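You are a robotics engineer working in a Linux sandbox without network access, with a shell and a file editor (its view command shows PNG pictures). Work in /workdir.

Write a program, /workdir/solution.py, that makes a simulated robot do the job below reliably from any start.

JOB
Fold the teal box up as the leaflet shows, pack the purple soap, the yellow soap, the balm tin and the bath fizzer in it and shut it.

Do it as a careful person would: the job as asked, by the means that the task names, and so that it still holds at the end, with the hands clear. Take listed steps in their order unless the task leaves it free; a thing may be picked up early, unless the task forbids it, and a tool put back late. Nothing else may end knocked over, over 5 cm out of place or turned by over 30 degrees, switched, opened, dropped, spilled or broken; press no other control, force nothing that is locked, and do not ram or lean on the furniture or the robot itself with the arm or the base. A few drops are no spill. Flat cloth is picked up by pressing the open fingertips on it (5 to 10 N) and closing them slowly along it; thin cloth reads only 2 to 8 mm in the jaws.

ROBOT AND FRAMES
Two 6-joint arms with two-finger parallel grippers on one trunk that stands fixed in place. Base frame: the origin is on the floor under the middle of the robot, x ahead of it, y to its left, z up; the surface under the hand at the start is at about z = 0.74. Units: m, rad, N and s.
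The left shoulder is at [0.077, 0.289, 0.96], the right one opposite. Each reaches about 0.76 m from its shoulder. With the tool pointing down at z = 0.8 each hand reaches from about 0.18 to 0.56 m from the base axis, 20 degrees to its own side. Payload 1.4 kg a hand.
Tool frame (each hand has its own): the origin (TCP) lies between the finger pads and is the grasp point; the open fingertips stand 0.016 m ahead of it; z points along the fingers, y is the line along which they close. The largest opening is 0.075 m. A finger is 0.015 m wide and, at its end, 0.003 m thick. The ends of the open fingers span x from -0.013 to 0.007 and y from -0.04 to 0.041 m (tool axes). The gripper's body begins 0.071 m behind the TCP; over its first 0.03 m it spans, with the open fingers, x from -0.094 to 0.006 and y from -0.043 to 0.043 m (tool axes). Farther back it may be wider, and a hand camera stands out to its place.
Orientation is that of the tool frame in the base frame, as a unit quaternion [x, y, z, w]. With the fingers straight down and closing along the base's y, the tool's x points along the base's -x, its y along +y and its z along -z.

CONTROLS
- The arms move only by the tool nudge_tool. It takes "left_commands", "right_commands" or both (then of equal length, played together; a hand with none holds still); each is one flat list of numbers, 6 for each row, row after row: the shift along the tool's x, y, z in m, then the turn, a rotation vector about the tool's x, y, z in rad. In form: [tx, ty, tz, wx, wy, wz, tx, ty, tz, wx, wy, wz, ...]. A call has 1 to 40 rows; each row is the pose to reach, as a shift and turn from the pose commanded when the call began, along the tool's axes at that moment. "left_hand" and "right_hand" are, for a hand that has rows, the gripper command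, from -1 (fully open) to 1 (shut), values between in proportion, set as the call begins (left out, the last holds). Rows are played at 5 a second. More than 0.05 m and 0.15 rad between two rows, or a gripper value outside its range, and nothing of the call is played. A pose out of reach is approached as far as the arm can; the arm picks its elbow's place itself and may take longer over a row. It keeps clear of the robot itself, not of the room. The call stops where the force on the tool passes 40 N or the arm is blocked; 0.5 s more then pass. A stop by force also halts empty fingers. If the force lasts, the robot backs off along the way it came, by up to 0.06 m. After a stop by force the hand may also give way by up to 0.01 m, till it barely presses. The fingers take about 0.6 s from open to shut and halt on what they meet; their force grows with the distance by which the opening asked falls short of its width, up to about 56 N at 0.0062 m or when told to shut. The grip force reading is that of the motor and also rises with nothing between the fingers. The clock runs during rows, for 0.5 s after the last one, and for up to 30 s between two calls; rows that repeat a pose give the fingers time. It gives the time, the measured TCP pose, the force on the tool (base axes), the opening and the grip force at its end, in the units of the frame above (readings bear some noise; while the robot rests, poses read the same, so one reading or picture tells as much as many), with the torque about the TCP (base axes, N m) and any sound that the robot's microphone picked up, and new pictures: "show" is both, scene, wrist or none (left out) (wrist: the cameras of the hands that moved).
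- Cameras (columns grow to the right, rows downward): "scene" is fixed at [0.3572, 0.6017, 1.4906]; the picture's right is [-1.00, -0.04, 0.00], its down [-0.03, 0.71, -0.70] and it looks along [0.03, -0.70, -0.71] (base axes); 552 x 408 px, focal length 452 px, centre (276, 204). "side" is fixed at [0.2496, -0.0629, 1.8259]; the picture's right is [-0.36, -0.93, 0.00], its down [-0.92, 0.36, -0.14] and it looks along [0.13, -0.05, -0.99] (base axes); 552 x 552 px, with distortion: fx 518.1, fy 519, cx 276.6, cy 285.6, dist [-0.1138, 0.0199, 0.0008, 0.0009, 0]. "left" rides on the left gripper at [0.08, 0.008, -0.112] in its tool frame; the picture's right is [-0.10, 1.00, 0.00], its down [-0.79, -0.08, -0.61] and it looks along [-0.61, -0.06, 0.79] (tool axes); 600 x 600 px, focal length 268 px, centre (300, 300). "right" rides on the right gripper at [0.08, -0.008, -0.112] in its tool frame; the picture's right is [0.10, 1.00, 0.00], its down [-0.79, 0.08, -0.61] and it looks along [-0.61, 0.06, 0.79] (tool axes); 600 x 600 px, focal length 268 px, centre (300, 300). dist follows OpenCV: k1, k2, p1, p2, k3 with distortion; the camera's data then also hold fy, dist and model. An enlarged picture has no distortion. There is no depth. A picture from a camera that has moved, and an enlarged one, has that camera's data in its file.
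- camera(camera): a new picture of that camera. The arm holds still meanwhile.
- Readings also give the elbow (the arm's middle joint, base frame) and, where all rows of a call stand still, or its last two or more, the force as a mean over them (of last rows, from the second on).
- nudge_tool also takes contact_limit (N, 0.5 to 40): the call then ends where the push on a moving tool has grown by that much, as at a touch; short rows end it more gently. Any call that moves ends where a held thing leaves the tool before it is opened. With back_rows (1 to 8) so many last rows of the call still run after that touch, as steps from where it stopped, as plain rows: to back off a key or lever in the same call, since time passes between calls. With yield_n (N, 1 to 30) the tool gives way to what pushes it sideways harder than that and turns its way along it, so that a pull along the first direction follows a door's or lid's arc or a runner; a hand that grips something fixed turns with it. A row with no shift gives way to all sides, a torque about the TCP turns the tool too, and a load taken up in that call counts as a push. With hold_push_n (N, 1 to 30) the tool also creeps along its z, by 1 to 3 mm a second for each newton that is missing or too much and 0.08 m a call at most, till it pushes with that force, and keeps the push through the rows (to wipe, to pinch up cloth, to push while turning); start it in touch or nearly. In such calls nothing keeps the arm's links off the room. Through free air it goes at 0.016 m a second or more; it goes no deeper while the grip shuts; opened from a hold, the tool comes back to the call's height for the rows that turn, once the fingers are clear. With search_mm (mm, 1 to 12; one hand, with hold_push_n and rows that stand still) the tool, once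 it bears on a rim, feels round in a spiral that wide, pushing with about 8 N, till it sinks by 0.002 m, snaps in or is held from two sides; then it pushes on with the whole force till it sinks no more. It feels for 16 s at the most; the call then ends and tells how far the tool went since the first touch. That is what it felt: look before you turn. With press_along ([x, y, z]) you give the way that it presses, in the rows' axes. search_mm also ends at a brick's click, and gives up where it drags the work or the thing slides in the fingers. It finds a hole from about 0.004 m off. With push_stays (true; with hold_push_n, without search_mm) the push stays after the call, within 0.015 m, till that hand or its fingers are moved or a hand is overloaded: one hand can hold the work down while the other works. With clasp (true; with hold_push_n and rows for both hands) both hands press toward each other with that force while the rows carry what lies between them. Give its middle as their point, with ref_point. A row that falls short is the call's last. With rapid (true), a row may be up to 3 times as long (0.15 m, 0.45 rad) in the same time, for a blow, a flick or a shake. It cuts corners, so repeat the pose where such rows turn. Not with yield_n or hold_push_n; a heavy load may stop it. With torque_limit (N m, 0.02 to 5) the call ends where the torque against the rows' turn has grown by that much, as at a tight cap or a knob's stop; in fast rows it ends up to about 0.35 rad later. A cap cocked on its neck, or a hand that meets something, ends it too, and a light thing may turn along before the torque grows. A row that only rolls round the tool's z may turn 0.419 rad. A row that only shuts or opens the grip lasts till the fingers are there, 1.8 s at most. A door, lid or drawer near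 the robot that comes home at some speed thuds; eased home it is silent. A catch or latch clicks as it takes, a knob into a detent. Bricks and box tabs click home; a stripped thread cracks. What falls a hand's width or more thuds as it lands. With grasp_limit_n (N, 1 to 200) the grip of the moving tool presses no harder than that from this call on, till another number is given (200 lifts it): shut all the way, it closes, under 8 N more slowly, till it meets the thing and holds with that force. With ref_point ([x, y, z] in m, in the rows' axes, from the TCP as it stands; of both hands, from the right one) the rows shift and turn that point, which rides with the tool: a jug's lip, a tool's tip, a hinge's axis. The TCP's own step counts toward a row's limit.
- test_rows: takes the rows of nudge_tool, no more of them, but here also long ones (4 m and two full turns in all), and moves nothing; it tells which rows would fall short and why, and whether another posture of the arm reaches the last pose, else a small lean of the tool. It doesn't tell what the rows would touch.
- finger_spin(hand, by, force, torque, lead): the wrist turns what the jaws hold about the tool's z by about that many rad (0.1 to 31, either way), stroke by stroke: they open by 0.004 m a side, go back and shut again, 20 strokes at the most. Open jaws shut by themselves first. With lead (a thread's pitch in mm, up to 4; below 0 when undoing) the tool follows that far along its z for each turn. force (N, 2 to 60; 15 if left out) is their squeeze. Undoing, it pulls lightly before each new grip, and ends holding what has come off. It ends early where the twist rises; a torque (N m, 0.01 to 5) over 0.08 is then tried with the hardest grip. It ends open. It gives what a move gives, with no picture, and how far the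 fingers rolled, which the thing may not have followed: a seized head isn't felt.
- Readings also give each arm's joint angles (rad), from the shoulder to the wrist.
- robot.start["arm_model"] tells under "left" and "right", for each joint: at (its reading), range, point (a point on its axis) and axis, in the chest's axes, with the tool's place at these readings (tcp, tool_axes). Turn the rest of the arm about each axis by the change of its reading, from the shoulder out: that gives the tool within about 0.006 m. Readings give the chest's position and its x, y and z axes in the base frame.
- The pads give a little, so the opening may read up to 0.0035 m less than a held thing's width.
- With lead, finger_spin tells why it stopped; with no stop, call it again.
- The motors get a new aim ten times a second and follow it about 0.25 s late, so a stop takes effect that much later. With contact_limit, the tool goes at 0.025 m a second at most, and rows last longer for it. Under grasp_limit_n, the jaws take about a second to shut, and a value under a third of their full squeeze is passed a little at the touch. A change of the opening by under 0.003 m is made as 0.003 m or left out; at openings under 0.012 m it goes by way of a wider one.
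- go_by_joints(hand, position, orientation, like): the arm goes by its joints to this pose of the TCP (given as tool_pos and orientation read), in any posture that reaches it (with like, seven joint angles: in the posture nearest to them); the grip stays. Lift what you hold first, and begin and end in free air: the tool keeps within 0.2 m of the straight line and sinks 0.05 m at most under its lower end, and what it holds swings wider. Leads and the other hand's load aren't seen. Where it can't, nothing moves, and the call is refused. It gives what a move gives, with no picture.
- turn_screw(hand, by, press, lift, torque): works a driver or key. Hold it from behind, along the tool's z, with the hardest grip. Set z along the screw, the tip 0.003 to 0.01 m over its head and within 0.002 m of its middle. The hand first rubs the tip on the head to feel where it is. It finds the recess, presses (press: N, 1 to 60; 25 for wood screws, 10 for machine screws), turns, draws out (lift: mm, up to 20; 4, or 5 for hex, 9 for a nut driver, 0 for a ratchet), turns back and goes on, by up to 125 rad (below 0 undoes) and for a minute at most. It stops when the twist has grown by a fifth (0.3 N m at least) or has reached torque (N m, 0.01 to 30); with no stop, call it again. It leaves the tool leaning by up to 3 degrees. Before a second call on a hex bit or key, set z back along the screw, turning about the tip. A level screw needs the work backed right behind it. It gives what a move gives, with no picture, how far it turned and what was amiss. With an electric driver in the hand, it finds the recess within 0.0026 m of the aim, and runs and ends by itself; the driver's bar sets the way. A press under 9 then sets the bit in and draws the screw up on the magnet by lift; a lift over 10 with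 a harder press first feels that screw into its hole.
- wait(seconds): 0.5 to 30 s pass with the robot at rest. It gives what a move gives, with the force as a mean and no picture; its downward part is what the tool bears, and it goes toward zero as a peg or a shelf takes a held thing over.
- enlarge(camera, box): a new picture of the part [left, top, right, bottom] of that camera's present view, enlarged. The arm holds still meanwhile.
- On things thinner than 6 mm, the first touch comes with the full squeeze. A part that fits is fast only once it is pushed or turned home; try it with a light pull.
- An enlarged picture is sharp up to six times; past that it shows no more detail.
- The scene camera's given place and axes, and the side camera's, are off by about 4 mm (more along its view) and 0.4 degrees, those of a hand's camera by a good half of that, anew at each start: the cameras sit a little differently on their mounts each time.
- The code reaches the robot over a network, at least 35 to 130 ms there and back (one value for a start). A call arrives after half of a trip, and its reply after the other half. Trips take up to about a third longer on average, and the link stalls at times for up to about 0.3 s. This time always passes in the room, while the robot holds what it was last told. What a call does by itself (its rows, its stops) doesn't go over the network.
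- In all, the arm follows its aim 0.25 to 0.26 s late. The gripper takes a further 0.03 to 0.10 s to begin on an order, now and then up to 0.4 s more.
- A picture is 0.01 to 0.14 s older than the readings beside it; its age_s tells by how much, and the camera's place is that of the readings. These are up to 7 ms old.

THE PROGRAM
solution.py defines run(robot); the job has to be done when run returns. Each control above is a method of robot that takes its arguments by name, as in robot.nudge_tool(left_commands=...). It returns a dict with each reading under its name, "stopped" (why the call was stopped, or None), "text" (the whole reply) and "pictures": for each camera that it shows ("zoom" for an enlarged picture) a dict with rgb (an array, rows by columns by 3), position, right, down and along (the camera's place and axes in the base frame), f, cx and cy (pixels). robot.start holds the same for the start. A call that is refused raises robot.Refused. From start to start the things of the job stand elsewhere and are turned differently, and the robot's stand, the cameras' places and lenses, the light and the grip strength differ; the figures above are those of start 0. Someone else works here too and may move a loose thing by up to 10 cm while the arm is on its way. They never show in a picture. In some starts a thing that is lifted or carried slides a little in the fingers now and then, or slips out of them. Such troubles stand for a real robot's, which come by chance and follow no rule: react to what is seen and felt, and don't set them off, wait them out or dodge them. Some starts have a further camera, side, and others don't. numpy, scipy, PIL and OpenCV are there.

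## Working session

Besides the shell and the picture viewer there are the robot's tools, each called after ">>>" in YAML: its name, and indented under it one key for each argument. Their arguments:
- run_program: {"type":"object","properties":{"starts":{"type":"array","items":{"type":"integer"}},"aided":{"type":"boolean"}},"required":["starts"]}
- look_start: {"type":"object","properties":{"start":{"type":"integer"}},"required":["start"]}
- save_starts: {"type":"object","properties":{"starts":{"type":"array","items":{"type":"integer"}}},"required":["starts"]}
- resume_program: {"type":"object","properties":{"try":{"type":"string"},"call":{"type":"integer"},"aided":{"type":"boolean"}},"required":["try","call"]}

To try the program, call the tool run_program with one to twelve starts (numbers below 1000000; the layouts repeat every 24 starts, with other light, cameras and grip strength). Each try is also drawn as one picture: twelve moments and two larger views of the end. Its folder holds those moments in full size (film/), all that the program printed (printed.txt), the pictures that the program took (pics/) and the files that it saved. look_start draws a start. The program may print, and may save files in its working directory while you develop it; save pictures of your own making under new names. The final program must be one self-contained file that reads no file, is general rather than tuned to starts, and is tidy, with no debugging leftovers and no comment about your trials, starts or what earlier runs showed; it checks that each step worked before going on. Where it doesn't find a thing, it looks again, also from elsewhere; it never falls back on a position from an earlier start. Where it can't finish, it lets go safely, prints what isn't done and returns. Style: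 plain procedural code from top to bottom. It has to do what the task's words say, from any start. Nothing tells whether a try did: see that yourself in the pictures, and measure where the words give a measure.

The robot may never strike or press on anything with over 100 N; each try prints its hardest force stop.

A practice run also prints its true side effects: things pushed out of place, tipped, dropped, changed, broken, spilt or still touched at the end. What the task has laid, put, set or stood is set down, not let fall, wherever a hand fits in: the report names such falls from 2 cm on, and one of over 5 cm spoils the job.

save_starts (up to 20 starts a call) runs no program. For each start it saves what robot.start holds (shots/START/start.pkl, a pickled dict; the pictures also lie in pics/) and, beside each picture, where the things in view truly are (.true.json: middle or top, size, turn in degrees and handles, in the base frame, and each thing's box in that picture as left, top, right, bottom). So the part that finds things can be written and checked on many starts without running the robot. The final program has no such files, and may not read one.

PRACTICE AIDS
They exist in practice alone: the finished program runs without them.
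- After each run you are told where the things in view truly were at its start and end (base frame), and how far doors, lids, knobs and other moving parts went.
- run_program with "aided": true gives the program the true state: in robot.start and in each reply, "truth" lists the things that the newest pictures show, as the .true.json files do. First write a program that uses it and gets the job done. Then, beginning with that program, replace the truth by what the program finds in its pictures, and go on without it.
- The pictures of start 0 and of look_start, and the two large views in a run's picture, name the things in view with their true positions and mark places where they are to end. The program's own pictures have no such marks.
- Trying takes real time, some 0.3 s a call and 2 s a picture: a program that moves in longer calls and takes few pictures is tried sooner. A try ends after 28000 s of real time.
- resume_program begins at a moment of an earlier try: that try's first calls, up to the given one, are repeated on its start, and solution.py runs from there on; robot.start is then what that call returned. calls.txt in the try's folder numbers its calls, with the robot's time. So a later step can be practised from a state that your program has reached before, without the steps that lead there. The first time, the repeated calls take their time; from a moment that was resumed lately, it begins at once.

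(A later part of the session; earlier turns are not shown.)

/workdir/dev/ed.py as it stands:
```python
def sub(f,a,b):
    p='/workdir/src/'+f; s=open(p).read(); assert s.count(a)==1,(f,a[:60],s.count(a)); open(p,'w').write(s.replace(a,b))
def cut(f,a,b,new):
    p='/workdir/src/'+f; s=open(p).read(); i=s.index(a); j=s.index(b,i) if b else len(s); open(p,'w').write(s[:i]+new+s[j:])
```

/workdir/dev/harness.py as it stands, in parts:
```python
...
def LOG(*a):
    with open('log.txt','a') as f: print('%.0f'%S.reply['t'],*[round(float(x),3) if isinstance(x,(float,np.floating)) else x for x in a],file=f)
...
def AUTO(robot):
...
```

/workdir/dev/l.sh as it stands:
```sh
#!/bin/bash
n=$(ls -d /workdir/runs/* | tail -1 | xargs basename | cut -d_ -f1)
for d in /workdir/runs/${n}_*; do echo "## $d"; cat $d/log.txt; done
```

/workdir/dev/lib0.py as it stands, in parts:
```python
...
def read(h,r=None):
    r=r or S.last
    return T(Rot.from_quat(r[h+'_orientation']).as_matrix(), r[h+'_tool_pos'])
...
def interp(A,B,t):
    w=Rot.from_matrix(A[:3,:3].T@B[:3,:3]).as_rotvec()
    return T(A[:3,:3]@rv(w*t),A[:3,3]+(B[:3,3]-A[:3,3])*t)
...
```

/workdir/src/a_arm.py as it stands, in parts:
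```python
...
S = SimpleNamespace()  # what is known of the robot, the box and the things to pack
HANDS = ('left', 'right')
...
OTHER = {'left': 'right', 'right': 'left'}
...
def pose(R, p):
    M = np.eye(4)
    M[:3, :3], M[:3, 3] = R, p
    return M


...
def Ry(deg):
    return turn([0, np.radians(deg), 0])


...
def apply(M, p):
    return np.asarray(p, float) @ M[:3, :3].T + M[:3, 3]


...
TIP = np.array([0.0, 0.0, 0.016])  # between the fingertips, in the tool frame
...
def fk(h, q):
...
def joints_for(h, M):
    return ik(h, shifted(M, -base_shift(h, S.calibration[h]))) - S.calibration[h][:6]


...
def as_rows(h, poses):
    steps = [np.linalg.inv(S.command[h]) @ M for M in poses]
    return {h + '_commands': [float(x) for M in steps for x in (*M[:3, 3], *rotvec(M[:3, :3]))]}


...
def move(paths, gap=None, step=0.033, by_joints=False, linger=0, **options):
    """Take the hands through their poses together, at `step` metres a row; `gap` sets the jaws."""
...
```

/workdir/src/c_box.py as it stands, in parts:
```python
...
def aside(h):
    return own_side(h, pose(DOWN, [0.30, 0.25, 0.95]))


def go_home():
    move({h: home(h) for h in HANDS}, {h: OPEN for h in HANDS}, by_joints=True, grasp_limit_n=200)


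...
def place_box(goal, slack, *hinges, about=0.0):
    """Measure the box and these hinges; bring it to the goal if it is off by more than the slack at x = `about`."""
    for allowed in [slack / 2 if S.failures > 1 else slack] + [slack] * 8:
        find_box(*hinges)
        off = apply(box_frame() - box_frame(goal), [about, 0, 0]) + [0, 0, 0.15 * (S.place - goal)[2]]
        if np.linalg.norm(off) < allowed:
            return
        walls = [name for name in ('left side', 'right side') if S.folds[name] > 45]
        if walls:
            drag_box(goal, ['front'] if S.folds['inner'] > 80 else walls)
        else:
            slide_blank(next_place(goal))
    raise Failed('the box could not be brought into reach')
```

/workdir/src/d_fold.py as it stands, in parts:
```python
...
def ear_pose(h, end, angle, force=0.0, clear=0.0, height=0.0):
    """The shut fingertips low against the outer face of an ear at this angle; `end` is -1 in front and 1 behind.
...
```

```bash
cd /workdir && grep checkpoint runs/155_start122/log.txt | tail -1; python3 - <<'EOF'
exec(open('dev/ed.py').read())
sub('c_box.py',"[slack / 2 if S.failures > 1 else slack]","[slack / (1 + S.failures) if S.failures > 1 else slack]")
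EOF
dev/m.sh <<'EOF'
def main(robot):
    AUTO(robot)
    for h in HANDS:
      S.place=np.array([0.38,0.078,0]); g=OTHER[h]
      go_home(); move({h: ear_pose(h,-1,0,0,0.02,0.06), g: aside(g)}, by_joints=True)
      for tilt in (0,8,14):
        for dy,yaw in ((0,0),(0.02,0),(-0.02,0)):
          res=[]
          for a,f,c,z in ((0,0,0.02,0.06),(0,0,0.02,0),(25,2.5,0,0),(55,1,0,0),(100,1,0,0),(65,0,0.008,0.06)):
            lo,hi=0.30,0.40
            for _ in range(4):
                x=(lo+hi)/2; S.place=np.array([x,0.078+dy,yaw])
                M=ear_pose(h,-1,a,f,c,z); p=apply(M,TIP); R=Ry(tilt*np.interp(a,[0,90],[1,0]))@M[:3,:3]; M=pose(R,p-R@TIP)
                t=robot.test_rows(**as_rows(h,[fk(h,joints_for(h,M))]))['text']
                if 'fall short' in t: lo=x
                else: hi=x
            res.append(round(hi*1000))
          LOG(h,tilt,dy,res)
      if h=='left': move({h: ear_pose(h,-1,0,0,0.02,0.1)}) if False else None
EOF
```

```text
279 == checkpoint fold_side call 213
```

>>> resume_program:
  try: "155_start122"
  call: 213
  aided: true

```text
start 122: the program ran to its end; ended at 340 s after 436 calls; force stops 0; side effects: none; picture: runs/156_start122/film.png
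truly, at the start (base frame, m): teal box middle [0.337, 0.037, 0.741], turned -92.0 degrees; purple soap middle [0.291, 0.367, 0.751], turned -171.0 degrees; teal box inside top [0.339, 0.037, 0.743], turned -92.0 degrees; yellow soap middle [0.244, -0.247, 0.751], turned -47.0 degrees; balm tin middle [0.493, 0.247, 0.75], turned -131.0 degrees; bath fizzer middle [0.365, -0.213, 0.752], turned -140.0 degrees; teal box right side middle [0.334, -0.076, 0.741], turned to 0.0 degrees (shut 90.0, open 0.0); teal box right front ear middle [0.234, -0.073, 0.741], turned to -0.0 degrees (shut 90.0, open 0.0); teal box right back ear middle [0.431, -0.078, 0.741], turned to 0.0 degrees (shut 90.0, open 0.0); teal box left front ear middle [0.24, 0.153, 0.741], turned to -0.0 degrees (shut 90.0, open 0.0); teal box left side middle [0.34, 0.15, 0.741], turned to 0.0 degrees (shut 90.0, open 0.0); teal box front wall middle [0.239, 0.04, 0.741], turned to -0.0 degrees (shut 90.0, open 0.0); teal box wall top middle [0.214, 0.041, 0.741], turned to -0.0 degrees (shut 90.0, open 0.0); teal box back wall middle [0.435, 0.034, 0.741], turned to -0.0 degrees (shut 90.0, open 0.0); teal box inner wall middle [0.19, 0.041, 0.741], turned to 0.0 degrees (shut 90.0, open 0.0); teal box left back ear middle [0.438, 0.147, 0.741], turned to 0.0 degrees (shut 90.0, open 0.0)
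truly, at the end (base frame, m): teal box middle [0.369, 0.074, 0.742], turned -88.0 degrees; purple soap middle [0.332, 0.441, 0.751], turned -149.0 degrees; teal box inside top [0.37, 0.075, 0.743], turned -88.0 degrees; yellow soap middle [0.335, -0.359, 0.751], turned 0.0 degrees; balm tin middle [0.424, 0.441, 0.75], turned -115.0 degrees; bath fizzer middle [0.331, -0.457, 0.752], turned 174.0 degrees; teal box right front ear middle [0.271, -0.024, 0.763], turned to -1.1 degrees (shut 90.0, open 0.0); teal box right side middle [0.371, -0.021, 0.763], turned to 80.4 degrees (shut 90.0, open 0.0); teal box front wall middle [0.27, 0.071, 0.742], turned to 0.1 degrees (shut 90.0, open 0.0); teal box wall top middle [0.245, 0.071, 0.742], turned to -0.0 degrees (shut 90.0, open 0.0); teal box inner wall middle [0.221, 0.07, 0.742], turned to -0.0 degrees (shut 90.0, open 0.0); teal box left front ear middle [0.265, 0.167, 0.763], turned to -0.9 degrees (shut 90.0, open 0.0); teal box right back ear middle [0.469, -0.018, 0.763], turned to -1.1 degrees (shut 90.0, open 0.0); teal box left side middle [0.366, 0.169, 0.763], turned to 80.7 degrees (shut 90.0, open 0.0); teal box back wall middle [0.467, 0.078, 0.742], turned to 0.0 degrees (shut 90.0, open 0.0); teal box left back ear middle [0.463, 0.173, 0.763], turned to -1.0 degrees (shut 90.0, open 0.0)
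truly, parts that move: teal box right side turns from 90 (shut) to 0 (open) degrees: 0 at the start, 0 to 136 on the way, 80.4 at the end; teal box right front ear turns from 90 (shut) to 0 (open) degrees: -0 at the start, -3.4 to 0.2 on the way, -1.1 at the end; teal box right back ear turns from 90 (shut) to 0 (open) degrees: 0 at the start, -3.4 to 0.1 on the way, -1.1 at the end; teal box left front ear turns from 90 (shut) to 0 (open) degrees: -0 at the start, -4.8 to -0 on the way, -0.9 at the end; teal box left side turns from 90 (shut) to 0 (open) degrees: 0 at the start, 0 to 136.7 on the way, 80.7 at the end; teal box front wall turns from 90 (shut) to 0 (open) degrees: -0 at the start, -0 to 0.1 on the way, 0.1 at the end; teal box wall top turns from 90 (shut) to 0 (open) degrees: -0 at the start, -0 to -0 on the way, -0 at the end; teal box back wall turns from 90 (shut) to 0 (open) degrees: -0 at the start, -0 to -0 on the way, 0 at the end
```

```bash
cd /workdir && dev/l.sh | cut -c1-150
```

```text
## /workdir/runs/156_start122
279 ## from [(np.float64(0.00038729833462076757), '155_start122/ck_fold_side'), (np.float64(0.02196770356682735), '141_start76/ck_fold_side'), (np.flo
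286 left 0 0 [350, 381, 369, 362, 337, 337]
286 left 0 0.02 [344, 381, 369, 362, 337, 337]
286 left 0 -0.02 [344, 375, 369, 362, 344, 337]
286 left 8 0 [331, 362, 356, 362, 337, 331]
286 left 8 0.02 [331, 369, 356, 362, 337, 331]
286 left 8 -0.02 [331, 362, 356, 362, 344, 331]
286 left 14 0 [325, 356, 350, 356, 337, 331]
286 left 14 0.02 [325, 356, 350, 356, 337, 331]
286 left 14 -0.02 [325, 356, 350, 356, 344, 331]
318 right 0 0 [350, 394, 381, 381, 356, 344]
318 right 0 0.02 [350, 394, 381, 381, 356, 344]
318 right 0 -0.02 [350, 394, 381, 381, 356, 344]
318 right 8 0 [337, 375, 375, 375, 356, 344]
318 right 8 0.02 [337, 381, 375, 375, 356, 344]
318 right 8 -0.02 [337, 375, 375, 375, 356, 337]
318 right 14 0 [331, 369, 362, 375, 356, 337]
318 right 14 0.02 [331, 369, 362, 375, 356, 337]
318 right 14 -0.02 [331, 362, 362, 375, 356, 337]
```

```bash
cd /workdir && wc -l src/*.py && cat src/d_fold.py
```

```text
  289 src/a_arm.py
  329 src/b_see.py
   92 src/bb_things.py
  238 src/c_box.py
  323 src/d_fold.py
  201 src/e_carry.py
  168 src/f_lid.py
   53 src/g_run.py
 1693 total


# ---------------------------------------------------------------- folding a flap

def crease(name, width, along, camera):
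    """Break the crease of a flap that lies flat.

    One fingertip holds the card down inside the crease. The other is squeezed on the flap's edge and rolls it up,
    briskly, because it creeps off so thin an edge."""
    def astride(gap, roll, height=0.0, force=(0, 0), share=0.0):
        span = gap + 0.004
        place = [width - 0.068, HALF + height] + share * polar(span, roll)
        return at_hinge(h, hinge(name, along), camera, -roll, place, (share - 0.5) * span, force)

    h = 'left'
    move({'right': aside('right'), h: pose(Rz(camera - 180) @ DOWN, (0.36, 0.14, 0.91))}, by_joints=True)
    move({h: astride(OPEN, -2, 0.06)}, by_joints=True)
    look(h)
    move({h: astride(OPEN, -2, 0.008)}, step=0.02)
    settle({h: astride(OPEN, -2, 0.008)})
    move({h: [astride(OPEN, -2, 0, (0, -n), 0.5) for n in (0, 8, 22)]}, step=0.01, linger=1)
    move({h: astride(0.066, -2, 0, (0, -22), 0.5)}, {h: 0.035}, linger=4, grasp_limit_n=16)
    LOG('squeezed', name, jaws(h), S.reply[h + '_finger_force'], in_hinge(h, hinge(name, along), jaws(h) / 2))
    move({h: [astride(jaws(h) - 0.005 * t, 620 * width * t - 2, 0, (-7, -25)) for t in (0.25, 0.5, 0.75, 1)]}, step=0.047)
    LOG('rolled', jaws(h), S.reply[h + '_finger_force'], TRUE(h, name))
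    move({h: astride(0.064, 10, 0, (0, -8))}, step=0.014)
    move({h: astride(0.07, 2, 0.002)}, {h: OPEN}, step=0.012, grasp_limit_n=200)
    move({h: astride(OPEN, -2, 0.06)})
    LOG('creased', TRUE(h, name))
    S.folds[name] = 15


def fold_over(h, name, width, along, camera, hold, far, seconds):
    """Take a creased flap up by its edge, fold it to `far` degrees and keep it there; it springs back to over half."""
    g, F, gap, start = OTHER[h], hinge(name, along), 0.026, S.folds[name]
    edge, top = polar(width, start)
    past, height = polar(0.68 * width, min(110, far - 10))
    level, flex = np.clip(top - 0.014, 0, height), -0.003

    def finger(y, z, force=(0, 0)):
        return at_hinge(h, F, camera, 14, (y, z), gap / 2, force)

    def fingertip():
        return in_hinge(h, F, gap / 2)

    def on_edge(angle):
        """The fingertip rises with the edge, so that their friction helps it along and doesn't jam it."""
        y, z = polar(width, angle)
        return finger(y - 0.004, min(z - top + level, height), (-6, np.interp(angle, [15, 35, 55, 75], [0, 2, 2, 1])))

    move({h: finger(edge + 0.011, 0.06), g: pin(g, hold, 0.07)}, {h: gap, g: SHUT}, by_joints=True)
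    move({h: [finger(edge + 0.011, level + 0.012), finger(edge + 0.01, level)], g: [pin(g, hold, 0.012), pin(g, hold)]},
         step=0.018)
    move({h: finger(edge + 0.009, level, (0, 0 if level else -1.5)), g: pin(g, hold, 0, 26)}, step=0.012, linger=1)
    if not level:
        move({h: finger(edge - 0.002, 0, (-4, -1.5))}, step=0.01, linger=1)
        LOG('at edge', name, fingertip() - [edge, level], felt(h).round(1), TRUE(h, name))
        flex = np.clip(fingertip()[0] - edge, -0.009, 0.003)
    F = shifted(F, flex * F[:3, 1])
    if start < 50:
        move({h: [on_edge(angle) for angle in np.linspace(start, 75, 7)]}, step=0.006)
        LOG('lifted', fingertip(), felt(h).round(1), TRUE(h, name))
        if not -0.8 * width < fingertip()[0] < 0.45 * width:
            raise Failed(f'the {name} does not come up')
    for force in np.arange(5 if start < 50 else 2, 10.5):  # in small steps, lest the soft arm leap over the flap
        move({h: finger(max(past, min(0, fingertip()[0] - 0.004)), height, (-force, 0))}, step=0.012)
        LOG('pushed', force, fingertip(), felt(h).round(1), TRUE(h, name))
        if fingertip()[0] < past + 0.001:
            break
    if not -0.8 * width < fingertip()[0] < past + 0.004:
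        raise Failed(f'the {name} does not go over')
    y, z = fingertip()
    radius, force = np.hypot(y, z), max(4.5, -0.9 * felt(h) @ F[:3, 1])
    move({h: [finger(*polar(radius, a), polar(force, a + 90)) for a in np.linspace(np.degrees(np.arctan2(z, y)), far, 5)[1:]]},
         step=0.01)
    LOG('far', TRUE(h, name), fingertip(), felt(h).round(1))
    pause(seconds)
    S.folds[name] = 0.57 * far
    clear = polar(width, S.folds[name])[0] + 0.014
    move({h: [finger(*polar(radius, a)) for a in np.linspace(far, S.folds[name], 4)[1:]] + [finger(clear, height), finger(clear, 0.06)],
          g: [pin(g, hold, 0, 26)] * 3 + [pin(g, hold), pin(g, hold, 0.05)]}, step=0.02)
    seen = locate(take_views(), [name])
    LOG('set', name, seen, S.folds[name], S.place, TRUE(h, name))
    if not seen:
        find_box(name)


# ---------------------------------------------------------------- the sides and their ears

def on_base(h):
    """Where a hand holds the base down, out of the other hand's way."""
    return own_side(h, spot(0, 0.058, Rx(-22) @ DOWN))


def crease_side(h):
    name = h + ' side'
    place_box(FLAT_PLACE, 0.02, name)
    if S.folds[name] < 10:
        crease(name, 0.043, -0.02 if h == 'left' else 0.03, 180)


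def fold_side(h):
    name = h + ' side'
    place_box(FLAT_PLACE, 0.035, name)
    if S.folds[name] < 7:
        crease_side(h)
        find_box(name)
    fold_over(h, name, 0.043, 0, 180, on_base(OTHER[h]), 142, 8)
    if S.folds[name] < 68:
        raise Failed(f'the {name} does not stay up')


def ear_pose(h, end, angle, force=0.0, clear=0.0, height=0.0):
    """The shut fingertips low against the outer face of an ear at this angle; `end` is -1 in front and 1 behind.

    They rise as the ear turns, so that their friction lifts it and doesn't jam it on the card beneath."""
    c, s = cos_sin(angle)
    out, inward = np.array([end * c, -s, 0]), np.array([-end * s, -c, 0])
    place = [end * 0.0733, 0.0925, np.interp(angle, [12, 70, 115], [0.007, 0.014, 0.02]) + height] + 0.037 * out - (HALF + 0.005 + clear) * inward
    roll = np.interp(angle, [0, 60], [-122, -135]) if end < 0 else np.interp(angle, [0, 125], [-50, 20])
    tilt = np.interp(angle, [0, 90], [16, 0]) * (end > 0)  # keeps the wrist off the leaflet
    R = Ry(-tilt) @ Rx(-np.interp(angle, [30, 110], [28, 14])) @ Rz(roll) @ DOWN
    B, lift = box_frame(), np.interp(angle, [0, 25, 85, 115], [0, 2, 2, 0]) * (force > 0)
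    return pressing(h, B @ own_side(h, pose(R, place - R @ TIP)), B[:3, :3] @ (force * inward * [1, SIGN[h], 1] + [0, 0, lift]))


def fold_ears(h):
    """Push a side's ears in, far enough for them to stay across the box."""
    g, ears = OTHER[h], {1: h + ' back ear', -1: h + ' front ear'}
    place_box(FLAT_PLACE, 0.025, h + ' side', *ears.values())
    hold = on_base(g)
    move({g: pin(g, hold, 0.07)}, {g: SHUT, h: SHUT}, by_joints=True)
    move({g: [pin(g, hold, 0.015), pin(g, hold), pin(g, hold, 0, 15)]}, step=0.015)
    for end in [end for end, name in ears.items() if S.folds[name] < 72]:
        move({h: ear_pose(h, end, 0, 0, 0.02, 0.06)}, by_joints=True)
        move({h: ear_pose(h, end, 0, 0, 0.02)}, step=0.02)
        move({h: [ear_pose(h, end, angle, np.interp(angle, [0, 25, 55], [1, 2.5, 1]))
                  for angle in (0, 12, 25, 40, 55, 70, 85, 100, 115, 138 if end > 0 else 145)]}, step=0.016)
        pause(4)
        move({h: [ear_pose(h, end, angle, 0, 0.003) for angle in (115, 95, 75)]
              + [ear_pose(h, end, 65, 0, 0.008, 0.06)]}, step=0.02)
        S.folds[ears[end]] = 85
    move({g: [pin(g, hold), pin(g, hold, 0.07)]}, step=0.02)
    if not locate(views_from(Ry(-10) @ DOWN, (0.44, 0.15, 0.945), 0.06), [h + ' side', *ears.values()]):  # no ear is hidden from here
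        raise Failed('the ears were lost from sight')
    LOG('seen', {k: round(S.folds[k]) for k in ears.values()})
    ALL('ears')
    if min(S.folds[name] for name in ears.values()) < 65:
        raise Failed(f'the {h} ears do not stay in')


# ---------------------------------------------------------------- the front wall

BEHIND_FRONT = spot(0.0315, 0.012, TURNED @ Rx(-28) @ DOWN)  # where the left hand holds the base of the turned box


def front(lean, place, outward=0.0, force=(0, 0)):
    """The right hand's aim at the front crease of the turned box."""
    return at_hinge('right', hinge('front'), 180, lean, place, outward, force)


def crease_front():
    """Hold the front wall down and tip the box up over it until the crease between them gives."""
    place_box(TURNED_PLACE, 0.013, 'left side', 'right side', 'front')
    if S.folds['front'] > 7:
        return
    F, hold = hinge('front'), spot(-0.0915, 0.008, TURNED @ Rx(30) @ DOWN)
    move({'right': pin('right', hold, 0.07)}, {'right': SHUT}, by_joints=True)
    grip_wall(14, 'left', 'left side', 0.04, 90, 90 - S.folds['left side'])
    move({'right': [pin('right', hold, 0.012), pin('right', hold), pin('right', hold, 0, 18)]}, step=0.015)
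    grip = aimed('left')

    def tipped(angle, force=0):
        G = F @ pose(Rx(-angle), 0) @ np.linalg.inv(F)
        upright = pose(Ry(0.85 * angle * np.sign(F[:3, 0] @ grip[:3, 1])), 0)
        return pressing('left', G @ grip @ upright, force * G[:3, 2])

    move({'left': [tipped(a, n) for a, n in ((10, 1.5), (20, 3), (28, 3.5), (36, 3))]}, step=0.012)
    pause(2)
    LOG('tipped', TRUE('right', 'front wall'))
    move({'left': [tipped(a) for a in (30, 20, 12)]}, step=0.015)
    move({'left': [tipped(a) for a in (9, 6, 3, 0)],
          'right': [pin('right', hold, 0, 3)] + [pin('right', hold, z) for z in (0.004, 0.01, 0.07)]}, step=0.015)
    let_go('left')
    S.folds['front'] = 10
    find_box('front')
    if S.folds['front'] < 6:
        raise Failed('the front wall could not be creased')


def crease_top():
    """Lift the front flap, grip it down to the wall's top and bend it there by lowering the wall again.

    Too shallow a grip would bend the next crease instead, so the grip starts deep and moves out until the top gives."""
    place_box(TURNED_PLACE, 0.025, 'front', 'top')
    if S.folds['top'] > 14:
        return
    gap = 0.04

    def at_top(angle, lean, lift=0.0):
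        return front(lean, polar(radius, angle), force=polar(lift, angle + 90))

    move({'right': front(35, (0.106, 0.05), gap / 2), 'left': pin('left', BEHIND_FRONT, 0.07)},
         {'right': gap, 'left': SHUT}, by_joints=True)
    move({'right': [front(35, (0.104, 0.012), gap / 2), front(35, (0.102, 0.001), gap / 2)],
          'left': [pin('left', BEHIND_FRONT, 0.012), pin('left', BEHIND_FRONT)]}, step=0.018)
    move({'right': front(35, (0.084, 0.001), gap / 2, (-1, 0)), 'left': pin('left', BEHIND_FRONT, 0, 18)}, step=0.012)
    move({'right': [front(35, polar(r, a), gap / 2, polar(2, a + 90)) for r, a in ((0.072, 10), (0.058, 28), (0.046, 48))]},
         step=0.014)
    for radius in (0.0415, 0.044, 0.0465, 0.049):
        move({'right': at_top(55, 35, 2)}, {'right': 0.016}, step=0.008, linger=1)
        move({}, {'right': SHUT}, linger=3, grasp_limit_n=50)
        LOG('gripped', jaws('right'), TRUE('right', *FRONT), in_hinge('right', hinge('front')))
        if jaws('right') < 0.001:
            raise Failed('the front flap is not between the fingers')
        move({'right': [at_top(55, lean, lift) for lean, lift in ((22, -1), (10, -3), (0, -4), (-8, -3))]}, step=0.014, linger=2)
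        LOG('bent', TRUE('right', *FRONT))
        move({'right': [at_top(42, -10, -2), at_top(26, -12, -3), at_top(12, -14, -4), at_top(5, -15, -6)]}, step=0.01)
        LOG('lowered', TRUE('right', *FRONT), in_hinge('right', hinge('front')))
        if in_hinge('right', hinge('front'))[1] < 0.012:
            break
        move({'right': [at_top(60, 0), at_top(55, 35)]}, step=0.012)
        move({}, {'right': 0.016}, linger=2)
    else:
        raise Failed('the top of the front wall does not bend')
    pause(4)
    LOG('bent', TRUE('right', *FRONT))
    move({'right': [at_top(20, -8), at_top(40, -10, 1), at_top(60, -13, 3), at_top(30, 10)]}, step=0.012)
    move({}, {'right': gap}, linger=2, grasp_limit_n=200)
    move({'right': front(10, (0.05, 0.1)), 'left': [pin('left', BEHIND_FRONT), pin('left', BEHIND_FRONT, 0.07)]}, step=0.025)
    S.folds.update(front=20, top=50)
    find_box('front', 'top')
    ALL('top')
    if S.folds['front'] + S.folds['top'] < 45:
        raise Failed('the top of the front wall could not be creased')


def leading(gap, lean, place, force=(0, 0)):
    """The right hand's aim with its inner fingertip at this place."""
    return front(lean, place, -gap / 2 - 0.002, force)


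def roll_front():
    """With the inner finger, push the front wall up, its flap over the ears and the inner wall down behind them.

    The flap takes the ears along as it presses the sides upright; easing off lets them spring back to the wall."""
    gap = 0.05
    move({'right': leading(gap, 10, (0.075, 0.09)), 'left': pin('left', BEHIND_FRONT, 0.07)},
         {'right': gap, 'left': SHUT}, by_joints=True)
    move({'right': [leading(gap, 10, (0.07, z)) for z in (0.06, 0.035, 0.022)],
          'left': [pin('left', BEHIND_FRONT, 0.012), pin('left', BEHIND_FRONT), pin('left', BEHIND_FRONT, 0, 18)]}, step=0.015)
    move({'right': [leading(gap, 10, polar(0.045, angle), polar(n, angle + 90))
                    for angle, n in ((28, 0), (45, 2), (62, 3), (80, 3.5))]}, step=0.012)
    TELL('up')
    push_along('right', [leading(gap, 10, place) for place in ((-0.004, 0.05), (-0.016, 0.054), (-0.028, 0.052))], 6, 0.008)
    TELL('over')
    move({'right': [leading(gap, 5, (-0.029, 0.047), (0, -7)), leading(gap, 0, (-0.029, 0.041), (0, -10))]}, step=0.006, linger=1)
    TELL('flat')
    for ease in (0.044, 0.047, 0.05, 0.05):
        if in_hinge('right', hinge('front'))[1] < 0.03:
            break
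        move({'right': leading(gap, 0, (-0.029, ease), (-1, -0.5))}, step=0.008, linger=3)
        TELL('eased')
        move({'right': [leading(gap, 0, (-0.03, z), (0, -n)) for z, n in ((0.04, 8), (0.036, 15))]}, step=0.006, linger=2)
        TELL('bent')
    push_along('right', [leading(gap, 0, (-0.032, z)) for z in (0.02, 0.01, 0.002)], 12, 0.008)
    move({'right': leading(gap, 0, (-0.029, 0), (2.5, -8))}, step=0.006, linger=1)
    TELL('down')
    floor = in_hinge('right', hinge('front'))[1]
    if floor > 0.014:
        raise Failed('the inner wall does not go down')
    move({'right': leading(gap, 0, (-0.027, floor + 0.007), (3, 1))}, step=0.008, linger=1)
    return floor


def seat_front(floor):
    """Pinch the inner wall upright, then ease the grip and push: the sliding fingers take the tabs into their slots."""
    middle = -0.005
    for height in (0.007, 0.013, 0.01, 0.007, 0.013, 0.01):
        move({'right': front(0, (middle, floor + height))}, {'right': SHUT}, step=0.047, grasp_limit_n=200)
        pause(1)
        TELL('pinched')
        if jaws('right') < 0.006:
            raise Failed('the inner wall is not between the fingers')
        if jaws('right') < 0.0105:
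            move({}, {'right': SHUT}, linger=5, grasp_limit_n=14)
            move({'right': front(0, in_hinge('right', hinge('front')), force=(0, -21))}, step=0.004, linger=2)
            TELL(('seat', S.reply['right_finger_force']))
            relax('right')
        if S.clicks:
            return
        middle = in_hinge('right', hinge('front'))[0]
        move({}, {'right': jaws('right') + 0.006}, linger=1, grasp_limit_n=200)
        move({'right': front(0, (middle, floor + 0.012))}, step=0.012)


def press_front():
    """Press the latched wall home from above."""
    middle = in_hinge('right', hinge('front'))[0]
    move({}, {'right': 0.022}, linger=1, grasp_limit_n=200)
    move({'right': front(0, (middle, 0.056))}, step=0.02)
    move({}, {'right': SHUT}, linger=2)
    for y in (middle - 0.001, middle - 0.004):
        move({'right': front(0, (y, 0.054))}, step=0.02)
        settle({'right': front(0, (y, 0.054))})
        move({'right': [front(0, (y, 0.044), force=(0, -n)) for n in (0, 8, 16, 24)]}, step=0.008, linger=2)
        TELL('pressed')
        move({'right': [front(0, (y, 0.047)), front(0, (y, 0.054))]}, step=0.02)
    rise(['right'], 0.1)


def lock_front():
    place_box(TURNED_PLACE, 0.025, 'front', 'top', 'inner')
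    S.folds.update(front=50, top=52, inner=25)
    floor = roll_front()
    S.clicks = 0
    seat_front(floor)
    press_front()
    move({'left': [pin('left', BEHIND_FRONT), pin('left', BEHIND_FRONT, 0.09)]}, step=0.02)
    S.folds.update({name: 90 for h in HANDS for name in ('front', 'top', 'inner', h + ' side', h + ' front ear')})
    find_box('front')
    if S.folds['front'] < 78:
        raise Failed('the front wall does not stay up')
```

```bash
cd /workdir && cat src/a_arm.py && cat src/g_run.py && cat dev/m.sh dev/final.py dev/full.sh dev/g.sh
```

```text
"""Fold the teal mailer box as its leaflet shows, pack the four things in it and shut it."""
from itertools import product
from types import SimpleNamespace

import cv2
import numpy as np
from scipy.spatial.transform import Rotation

S = SimpleNamespace()  # what is known of the robot, the box and the things to pack
HANDS = ('left', 'right')
SIGN = {'left': 1, 'right': -1}
OTHER = {'left': 'right', 'right': 'left'}
TABLE = 0.74


class Failed(Exception):
    """A step could not be done."""


# ---------------------------------------------------------------- poses

def pose(R, p):
    M = np.eye(4)
    M[:3, :3], M[:3, 3] = R, p
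    return M


def turn(v):
    return Rotation.from_rotvec(v).as_matrix()


def rotvec(R):
    return Rotation.from_matrix(R).as_rotvec()


def Rx(deg):
    return turn([np.radians(deg), 0, 0])


def Ry(deg):
    return turn([0, np.radians(deg), 0])


def Rz(deg):
    return turn([0, 0, np.radians(deg)])


def apply(M, p):
    return np.asarray(p, float) @ M[:3, :3].T + M[:3, 3]


def between(A, B, t):
    R = A[:3, :3] @ turn(t * rotvec(A[:3, :3].T @ B[:3, :3]))
    return pose(R, A[:3, 3] + t * (B[:3, 3] - A[:3, 3]))


def shifted(M, d):
    return pose(M[:3, :3], M[:3, 3] + d)


def cos_sin(deg):
    return np.cos(np.radians(deg)), np.sin(np.radians(deg))


def polar(radius, deg):
    return radius * np.array(cos_sin(deg))


DOWN = np.diag([-1.0, 1.0, -1.0])
TIP = np.array([0.0, 0.0, 0.016])  # between the fingertips, in the tool frame


# ---------------------------------------------------------------- arms

UPPER, FORE, BEND, WRIST = 0.264, 0.25224, 0.24017, 0.074
FLANGE = np.array([0.044, 0.0, 0.1663])
JOINT_LOW = np.array([-2.57, -1.52, BEND + 0.15, -1.52, 0.05, -2.045])
JOINT_HIGH = np.array([3.0, 2.04, 3.04, 1.52, 3.09, 2.045])
STIFFNESS = np.array([75.0, 75.0, 75.0, 11.0, 11.0, 10.0])  # N m / rad
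DRAG = np.radians([0.33, 0.70, 0.62, 0.45, 0.38, 0.52])  # how far friction leaves a joint behind its aim
PLAY = np.radians([0.18, 0.05, 0.0, 0.08, 0.08, 0.09])  # how far a link stays behind its motor


def fk(h, q):
    s = SIGN[h]
    A = turn([0, 0, -s * q[0]])
    angles = np.array([q[1], q[1] + q[2] - BEND, q[1] + q[2] + q[3]])
    links = np.array([UPPER, FORE, WRIST])
    R = A @ turn([0, angles[2], 0]) @ turn([-s * (q[4] - np.pi / 2), 0, 0]) @ turn([0, 0, -s * q[5]])
    return pose(R, A @ [0.02 + links @ np.sin(angles), 0, links @ np.cos(angles)] + [0.06, 0.3 * s, 0.96] + R @ FLANGE)


def ik(h, M):
    s = SIGN[h]
    p = apply(M, -FLANGE) - [0.06, 0.3 * s, 0.96]
    yaw = np.arctan2(p[1], p[0])
    R = turn([0, 0, -yaw]) @ M[:3, :3]
    pitch = np.arctan2(R[0, 2], R[2, 2]) % (2 * np.pi)
    lean = np.arcsin(np.clip(R[1, 2], -1, 1))
    u, w = np.hypot(p[0], p[1]) - 0.02 - WRIST * np.sin(pitch), p[2] - WRIST * np.cos(pitch)
    elbow = np.arccos(np.clip((u * u + w * w - UPPER ** 2 - FORE ** 2) / (2 * UPPER * FORE), -1, 1))
    shoulder = np.arctan2(u, w) - np.arctan2(FORE * np.sin(elbow), UPPER + FORE * np.cos(elbow))
    x = (turn([0, pitch, 0]) @ turn([-lean, 0, 0])).T @ R[:, 0]
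    return np.array([-s * yaw, shoulder, elbow + BEND, pitch - shoulder - elbow - BEND,
                     np.pi / 2 + s * lean, -s * np.arctan2(x[1], x[0])])


def reach_margin(h, M):
    """Degrees left to the nearest joint limit or to the stretched arm."""
    q = ik(h, M)
    return np.degrees(min((q - JOINT_LOW).min(), (JOINT_HIGH - q).min()))


def jacobian(h, q, point):
    here = apply(fk(h, q), point)
    return np.array([(apply(fk(h, q + d), point) - here) / 1e-5 for d in 1e-5 * np.eye(6)]).T


def reading(h):
    return pose(Rotation.from_quat(S.reply[h + '_orientation']).as_matrix(), S.reply[h + '_tool_pos'])


def link_joints(h):
    return ik(h, reading(h)) - PLAY * S.way[h]


# The joints' errors turn the hand, but hardly move the TCP while the arm stands straight ahead.
AHEAD = {h: jacobian(h, ik(h, pose(DOWN, [0.35, 0.3 * s, 0.9])), [0, 0, 0]) for h, s in SIGN.items()}


def base_shift(h, calibration):
    return calibration[6:9] - AHEAD[h] @ calibration[:6]


def true_pose(h, q, calibration):
    return shifted(fk(h, q + calibration[:6]), base_shift(h, calibration))


def where(h):
    return true_pose(h, link_joints(h), S.calibration[h])


def joints_for(h, M):
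    return ik(h, shifted(M, -base_shift(h, S.calibration[h]))) - S.calibration[h][:6]


def aimed(h):
    return true_pose(h, S.aim[h], S.calibration[h])


def pressing(h, M, force, point=TIP):
    """The pose to aim at so that the soft arm, held up at M, presses with this force."""
    q = ik(h, M)
    return fk(h, q + jacobian(h, q, point).T @ np.clip(force, -S.hardest, S.hardest) / STIFFNESS)


def felt(h, point=TIP):
    """The force that the hand exerts, from how far the joints are from their aim."""
    q = link_joints(h)
    weight = 1 / np.array([0.5, 1, 1, 0.12, 0.12, 0.1])
    torque = STIFFNESS * (S.aim[h] - q)
    return np.linalg.lstsq(jacobian(h, q, point).T * weight[:, None], torque * weight, rcond=None)[0]


def take_stock(h):
    """Take the arm's commanded pose to be the measured one."""
    S.command[h] = reading(h)
    S.aim[h] = ik(h, S.command[h])
    S.way[h] = np.zeros(6)


def begin(robot):
    S.robot, S.reply = robot, robot.start
    S.clicks, S.failures, S.hardest = 0, 0, 27
    S.things, S.on_edge, S.tried = {}, {}, []
    S.command, S.aim, S.way = {}, {}, {}
    S.calibration = {h: np.zeros(15) for h in HANDS}
    for h in HANDS:
        take_stock(h)


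def order(control, **arguments):
    """Call one of the robot's controls, keep its readings and count the clicks that it heard."""
    try:
        S.reply = control(**arguments)
    except S.robot.Refused as refusal:
        raise Failed(f'a move was refused: {refusal}') from None
    S.clicks += S.reply['text'].count('click')


def row_count(A, B, step):
    d = np.linalg.inv(A) @ B
    return max(1, int(np.ceil(max(np.linalg.norm(d[:3, 3]), 0.33 * np.linalg.norm(rotvec(d[:3, :3]))) / step - 1e-6)))


def as_rows(h, poses):
    steps = [np.linalg.inv(S.command[h]) @ M for M in poses]
    return {h + '_commands': [float(x) for M in steps for x in (*M[:3, 3], *rotvec(M[:3, :3]))]}


def reachable(h, path):
    """Ask the robot whether a hand can go through these poses by its joints."""
    q = [S.aim[h]] + [joints_for(h, M) for M in path]
    poses = [fk(h, row) for a, b in zip(q, q[1:]) for row in np.linspace(a, b, 5)[1:]]
    return 'fall short' not in S.robot.test_rows(**as_rows(h, poses))['text']


def play_rows(rows, gap, options):
    """Play rows of joint angles, leading each joint by its friction."""
    commands = [{h: S.command[h] for h in rows}]
    for row in zip(*rows.values()):
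        last, goal = commands[-1], {}
        for h, q in zip(rows, row):
            S.way[h] = np.clip(S.way[h] + np.clip(3 * (q - S.aim[h]) / DRAG, -1, 1), -1, 1)
            S.aim[h] = q
            goal[h] = fk(h, np.clip(q + S.way[h] * (DRAG + PLAY), JOINT_LOW, JOINT_HIGH))
        count = max(row_count(last[h], goal[h], 0.047) for h in rows)
        commands += [{h: between(last[h], goal[h], (i + 1) / count) for h in rows} for i in range(count)]
    for first in range(1, len(commands), 40):
        call = {h + '_hand': float(np.clip(1 - 2 * gap[h] / 0.075, -1, 1)) for h in gap}
        for h in rows:
            call.update(as_rows(h, [row[h] for row in commands[first:first + 40]]))
        order(S.robot.nudge_tool, **call, **options)
        S.command.update(commands[first:first + 40][-1])
        if S.reply['stopped'] or 'out of reach' in S.reply['text']:
            for h in HANDS if S.reply['stopped'] else rows:  # a stop resets the resting hand's command too
                take_stock(h)
            if 'force' in str(S.reply['stopped']):
                S.hardest = 22
            raise Failed('a move was cut short')


def move(paths, gap=None, step=0.033, by_joints=False, linger=0, **options):
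    """Take the hands through their poses together, at `step` metres a row; `gap` sets the jaws."""
    gap = gap or {}
    paths = {h: p if isinstance(p, list) else [p] for h, p in paths.items()}
    paths.update({h: [aimed(h)] for h in gap if h not in paths})
    rows = {h: [] for h in paths}
    last = {h: aimed(h) for h in paths}
    for i in range(max(len(p) for p in paths.values())):
        goal = {h: p[min(i, len(p) - 1)] for h, p in paths.items()}
        count = max(row_count(last[h], goal[h], step) for h in paths)
        for h in paths:
            a, b = joints_for(h, last[h]), joints_for(h, goal[h])
            for t in np.arange(1, count + 1) / count:
                rows[h].append(a + t * (b - a) if by_joints else joints_for(h, between(last[h], goal[h], t)))
        last = goal
    play_rows({h: r + r[-1:] * linger for h, r in rows.items()}, gap, options)


def settle(goals, within=0.0015):
    """Bring hands that are in free air right to their poses."""
    for _ in range(2):
        off = [h for h, M in goals.items() if np.linalg.norm(apply(where(h), TIP) - apply(M, TIP)) > within]
        if not off:
            return
        rows = {}
        for h in off:
            error = joints_for(h, goals[h]) - link_joints(h)
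            rows[h] = [S.aim[h] + np.where(error * S.way[h] > 0, error, 0.5 * error)] * 2
        play_rows(rows, {}, {})


def push_along(h, path, most, step=0.012):
    """Take a hand through its poses one by one, each time leading it by the resistance that it feels."""
    for M in path:
        force = felt(h)
        move({h: pressing(h, M, force * min(1, most / (np.linalg.norm(force) + 1e-6)))}, step=step)


def relax(*hands):
    """Stop pushing: aim at where the hands are."""
    move({h: where(h) for h in hands}, step=0.012)


def regain(h):
    """After a move was cut short, give the hand a commanded pose that is known again."""
    M = fk(h, S.aim[h])
    order(S.robot.go_by_joints, hand=h, position=M[:3, 3].tolist(),
          orientation=Rotation.from_matrix(M[:3, :3]).as_quat().tolist())
    S.command[h], S.way[h] = M, np.zeros(6)


def pause(seconds):
    order(S.robot.wait, seconds=seconds)


def jaws(h):
    return S.reply[h + '_grip_width']


# ---------------------------------------------------------------- the job

def clear_table():
    """Move the things aside and the blank to where both hands see it well, and calibrate anew there."""
    persist(find_blank, 0)
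    for name in sorted(THINGS, key=lambda n: -abs(S.things.get(n, [0, 1])[1])):
        persist(park, name, tries=8)
    CHECK('cleared')
    persist(place_box, FLAT_PLACE, 0.02)
    persist(find_blank, 0.06)
    CHECK('placed')


def fold_tray():
    for step in (crease_side, fold_side, fold_ears):
        for h in HANDS:
            persist(step, h, tries=6)
        CHECK(step.__name__)
    for step in (crease_front, crease_top, lock_front):
        persist(step)
        CHECK(step.__name__)


def pack_things():
    for name in sorted(THINGS, key=lambda n: abs(S.things[n][1])):
        persist(pack, name, tries=8)
    S.things = {}
    CHECK('packed')


def shut_lid():
    for name in LID_FLAPS:
        persist(fold_flap, name, tries=7)
    CHECK('flaps')
    persist(crease_back)
    CHECK('back')
    persist(shut_box)


def run(robot):
    begin(robot)
    stages = {'making room': clear_table, 'folding the box up': fold_tray, 'packing the things': pack_things,
              'shutting the box': shut_lid}
    for done, stage in enumerate(stages.values()):
        try:
            stage()
        except Failed as failure:
            back_off()
            print(f'Stopped because {failure}. Not done: {", ".join(list(stages)[done:])}.')
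            return
    print('The box is folded, packed and shut.')
#!/bin/bash
# m.sh  (main on stdin)
cat > /workdir/dev/main.py; cat /workdir/src/*.py /workdir/dev/harness.py /workdir/dev/main.py > /workdir/solution.py; python3 -m py_compile /workdir/solution.py && python3 -m pyflakes /workdir/solution.py 2>/dev/null | grep undefined
import re,glob,sys
s=''.join(open(f).read() for f in sorted(glob.glob('/workdir/src/*.py')))
s='\n'.join(l for l in s.split('\n') if not re.match(r'\s*(LOG|ALL|TELL|TELL_LID|SNAP|CHECK)\(',l))
s=s.replace("        except Failed as failure:\n            if failures","        except Failed:\n            if failures").replace("    off = look_at(h, name)","    look_at(h, name)")
s=re.sub(r'\n{4,}','\n\n\n',s)
open(sys.argv[1] if len(sys.argv)>1 else '/workdir/solution.py','w').write(s)
compile(s,'solution','exec')
print(len(s.split('\n')),'lines; longest',max(map(len,s.split('\n'))))
#!/bin/bash
/workdir/dev/m.sh <<'EOT'
def main(robot):
    START(robot)
    _run_stages()
def _run_stages():
    clear_table(); fold_tray(); pack_things(); shut_lid(); ALL('end'); LOG('DONE')
EOT
true
#!/bin/bash
/workdir/dev/l.sh | grep '!!\|DONE\|##\|Failed\|Error' | grep -v "heard: click\|!!LOOK True\|  raise" | cut -c1-${1:-170}
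```

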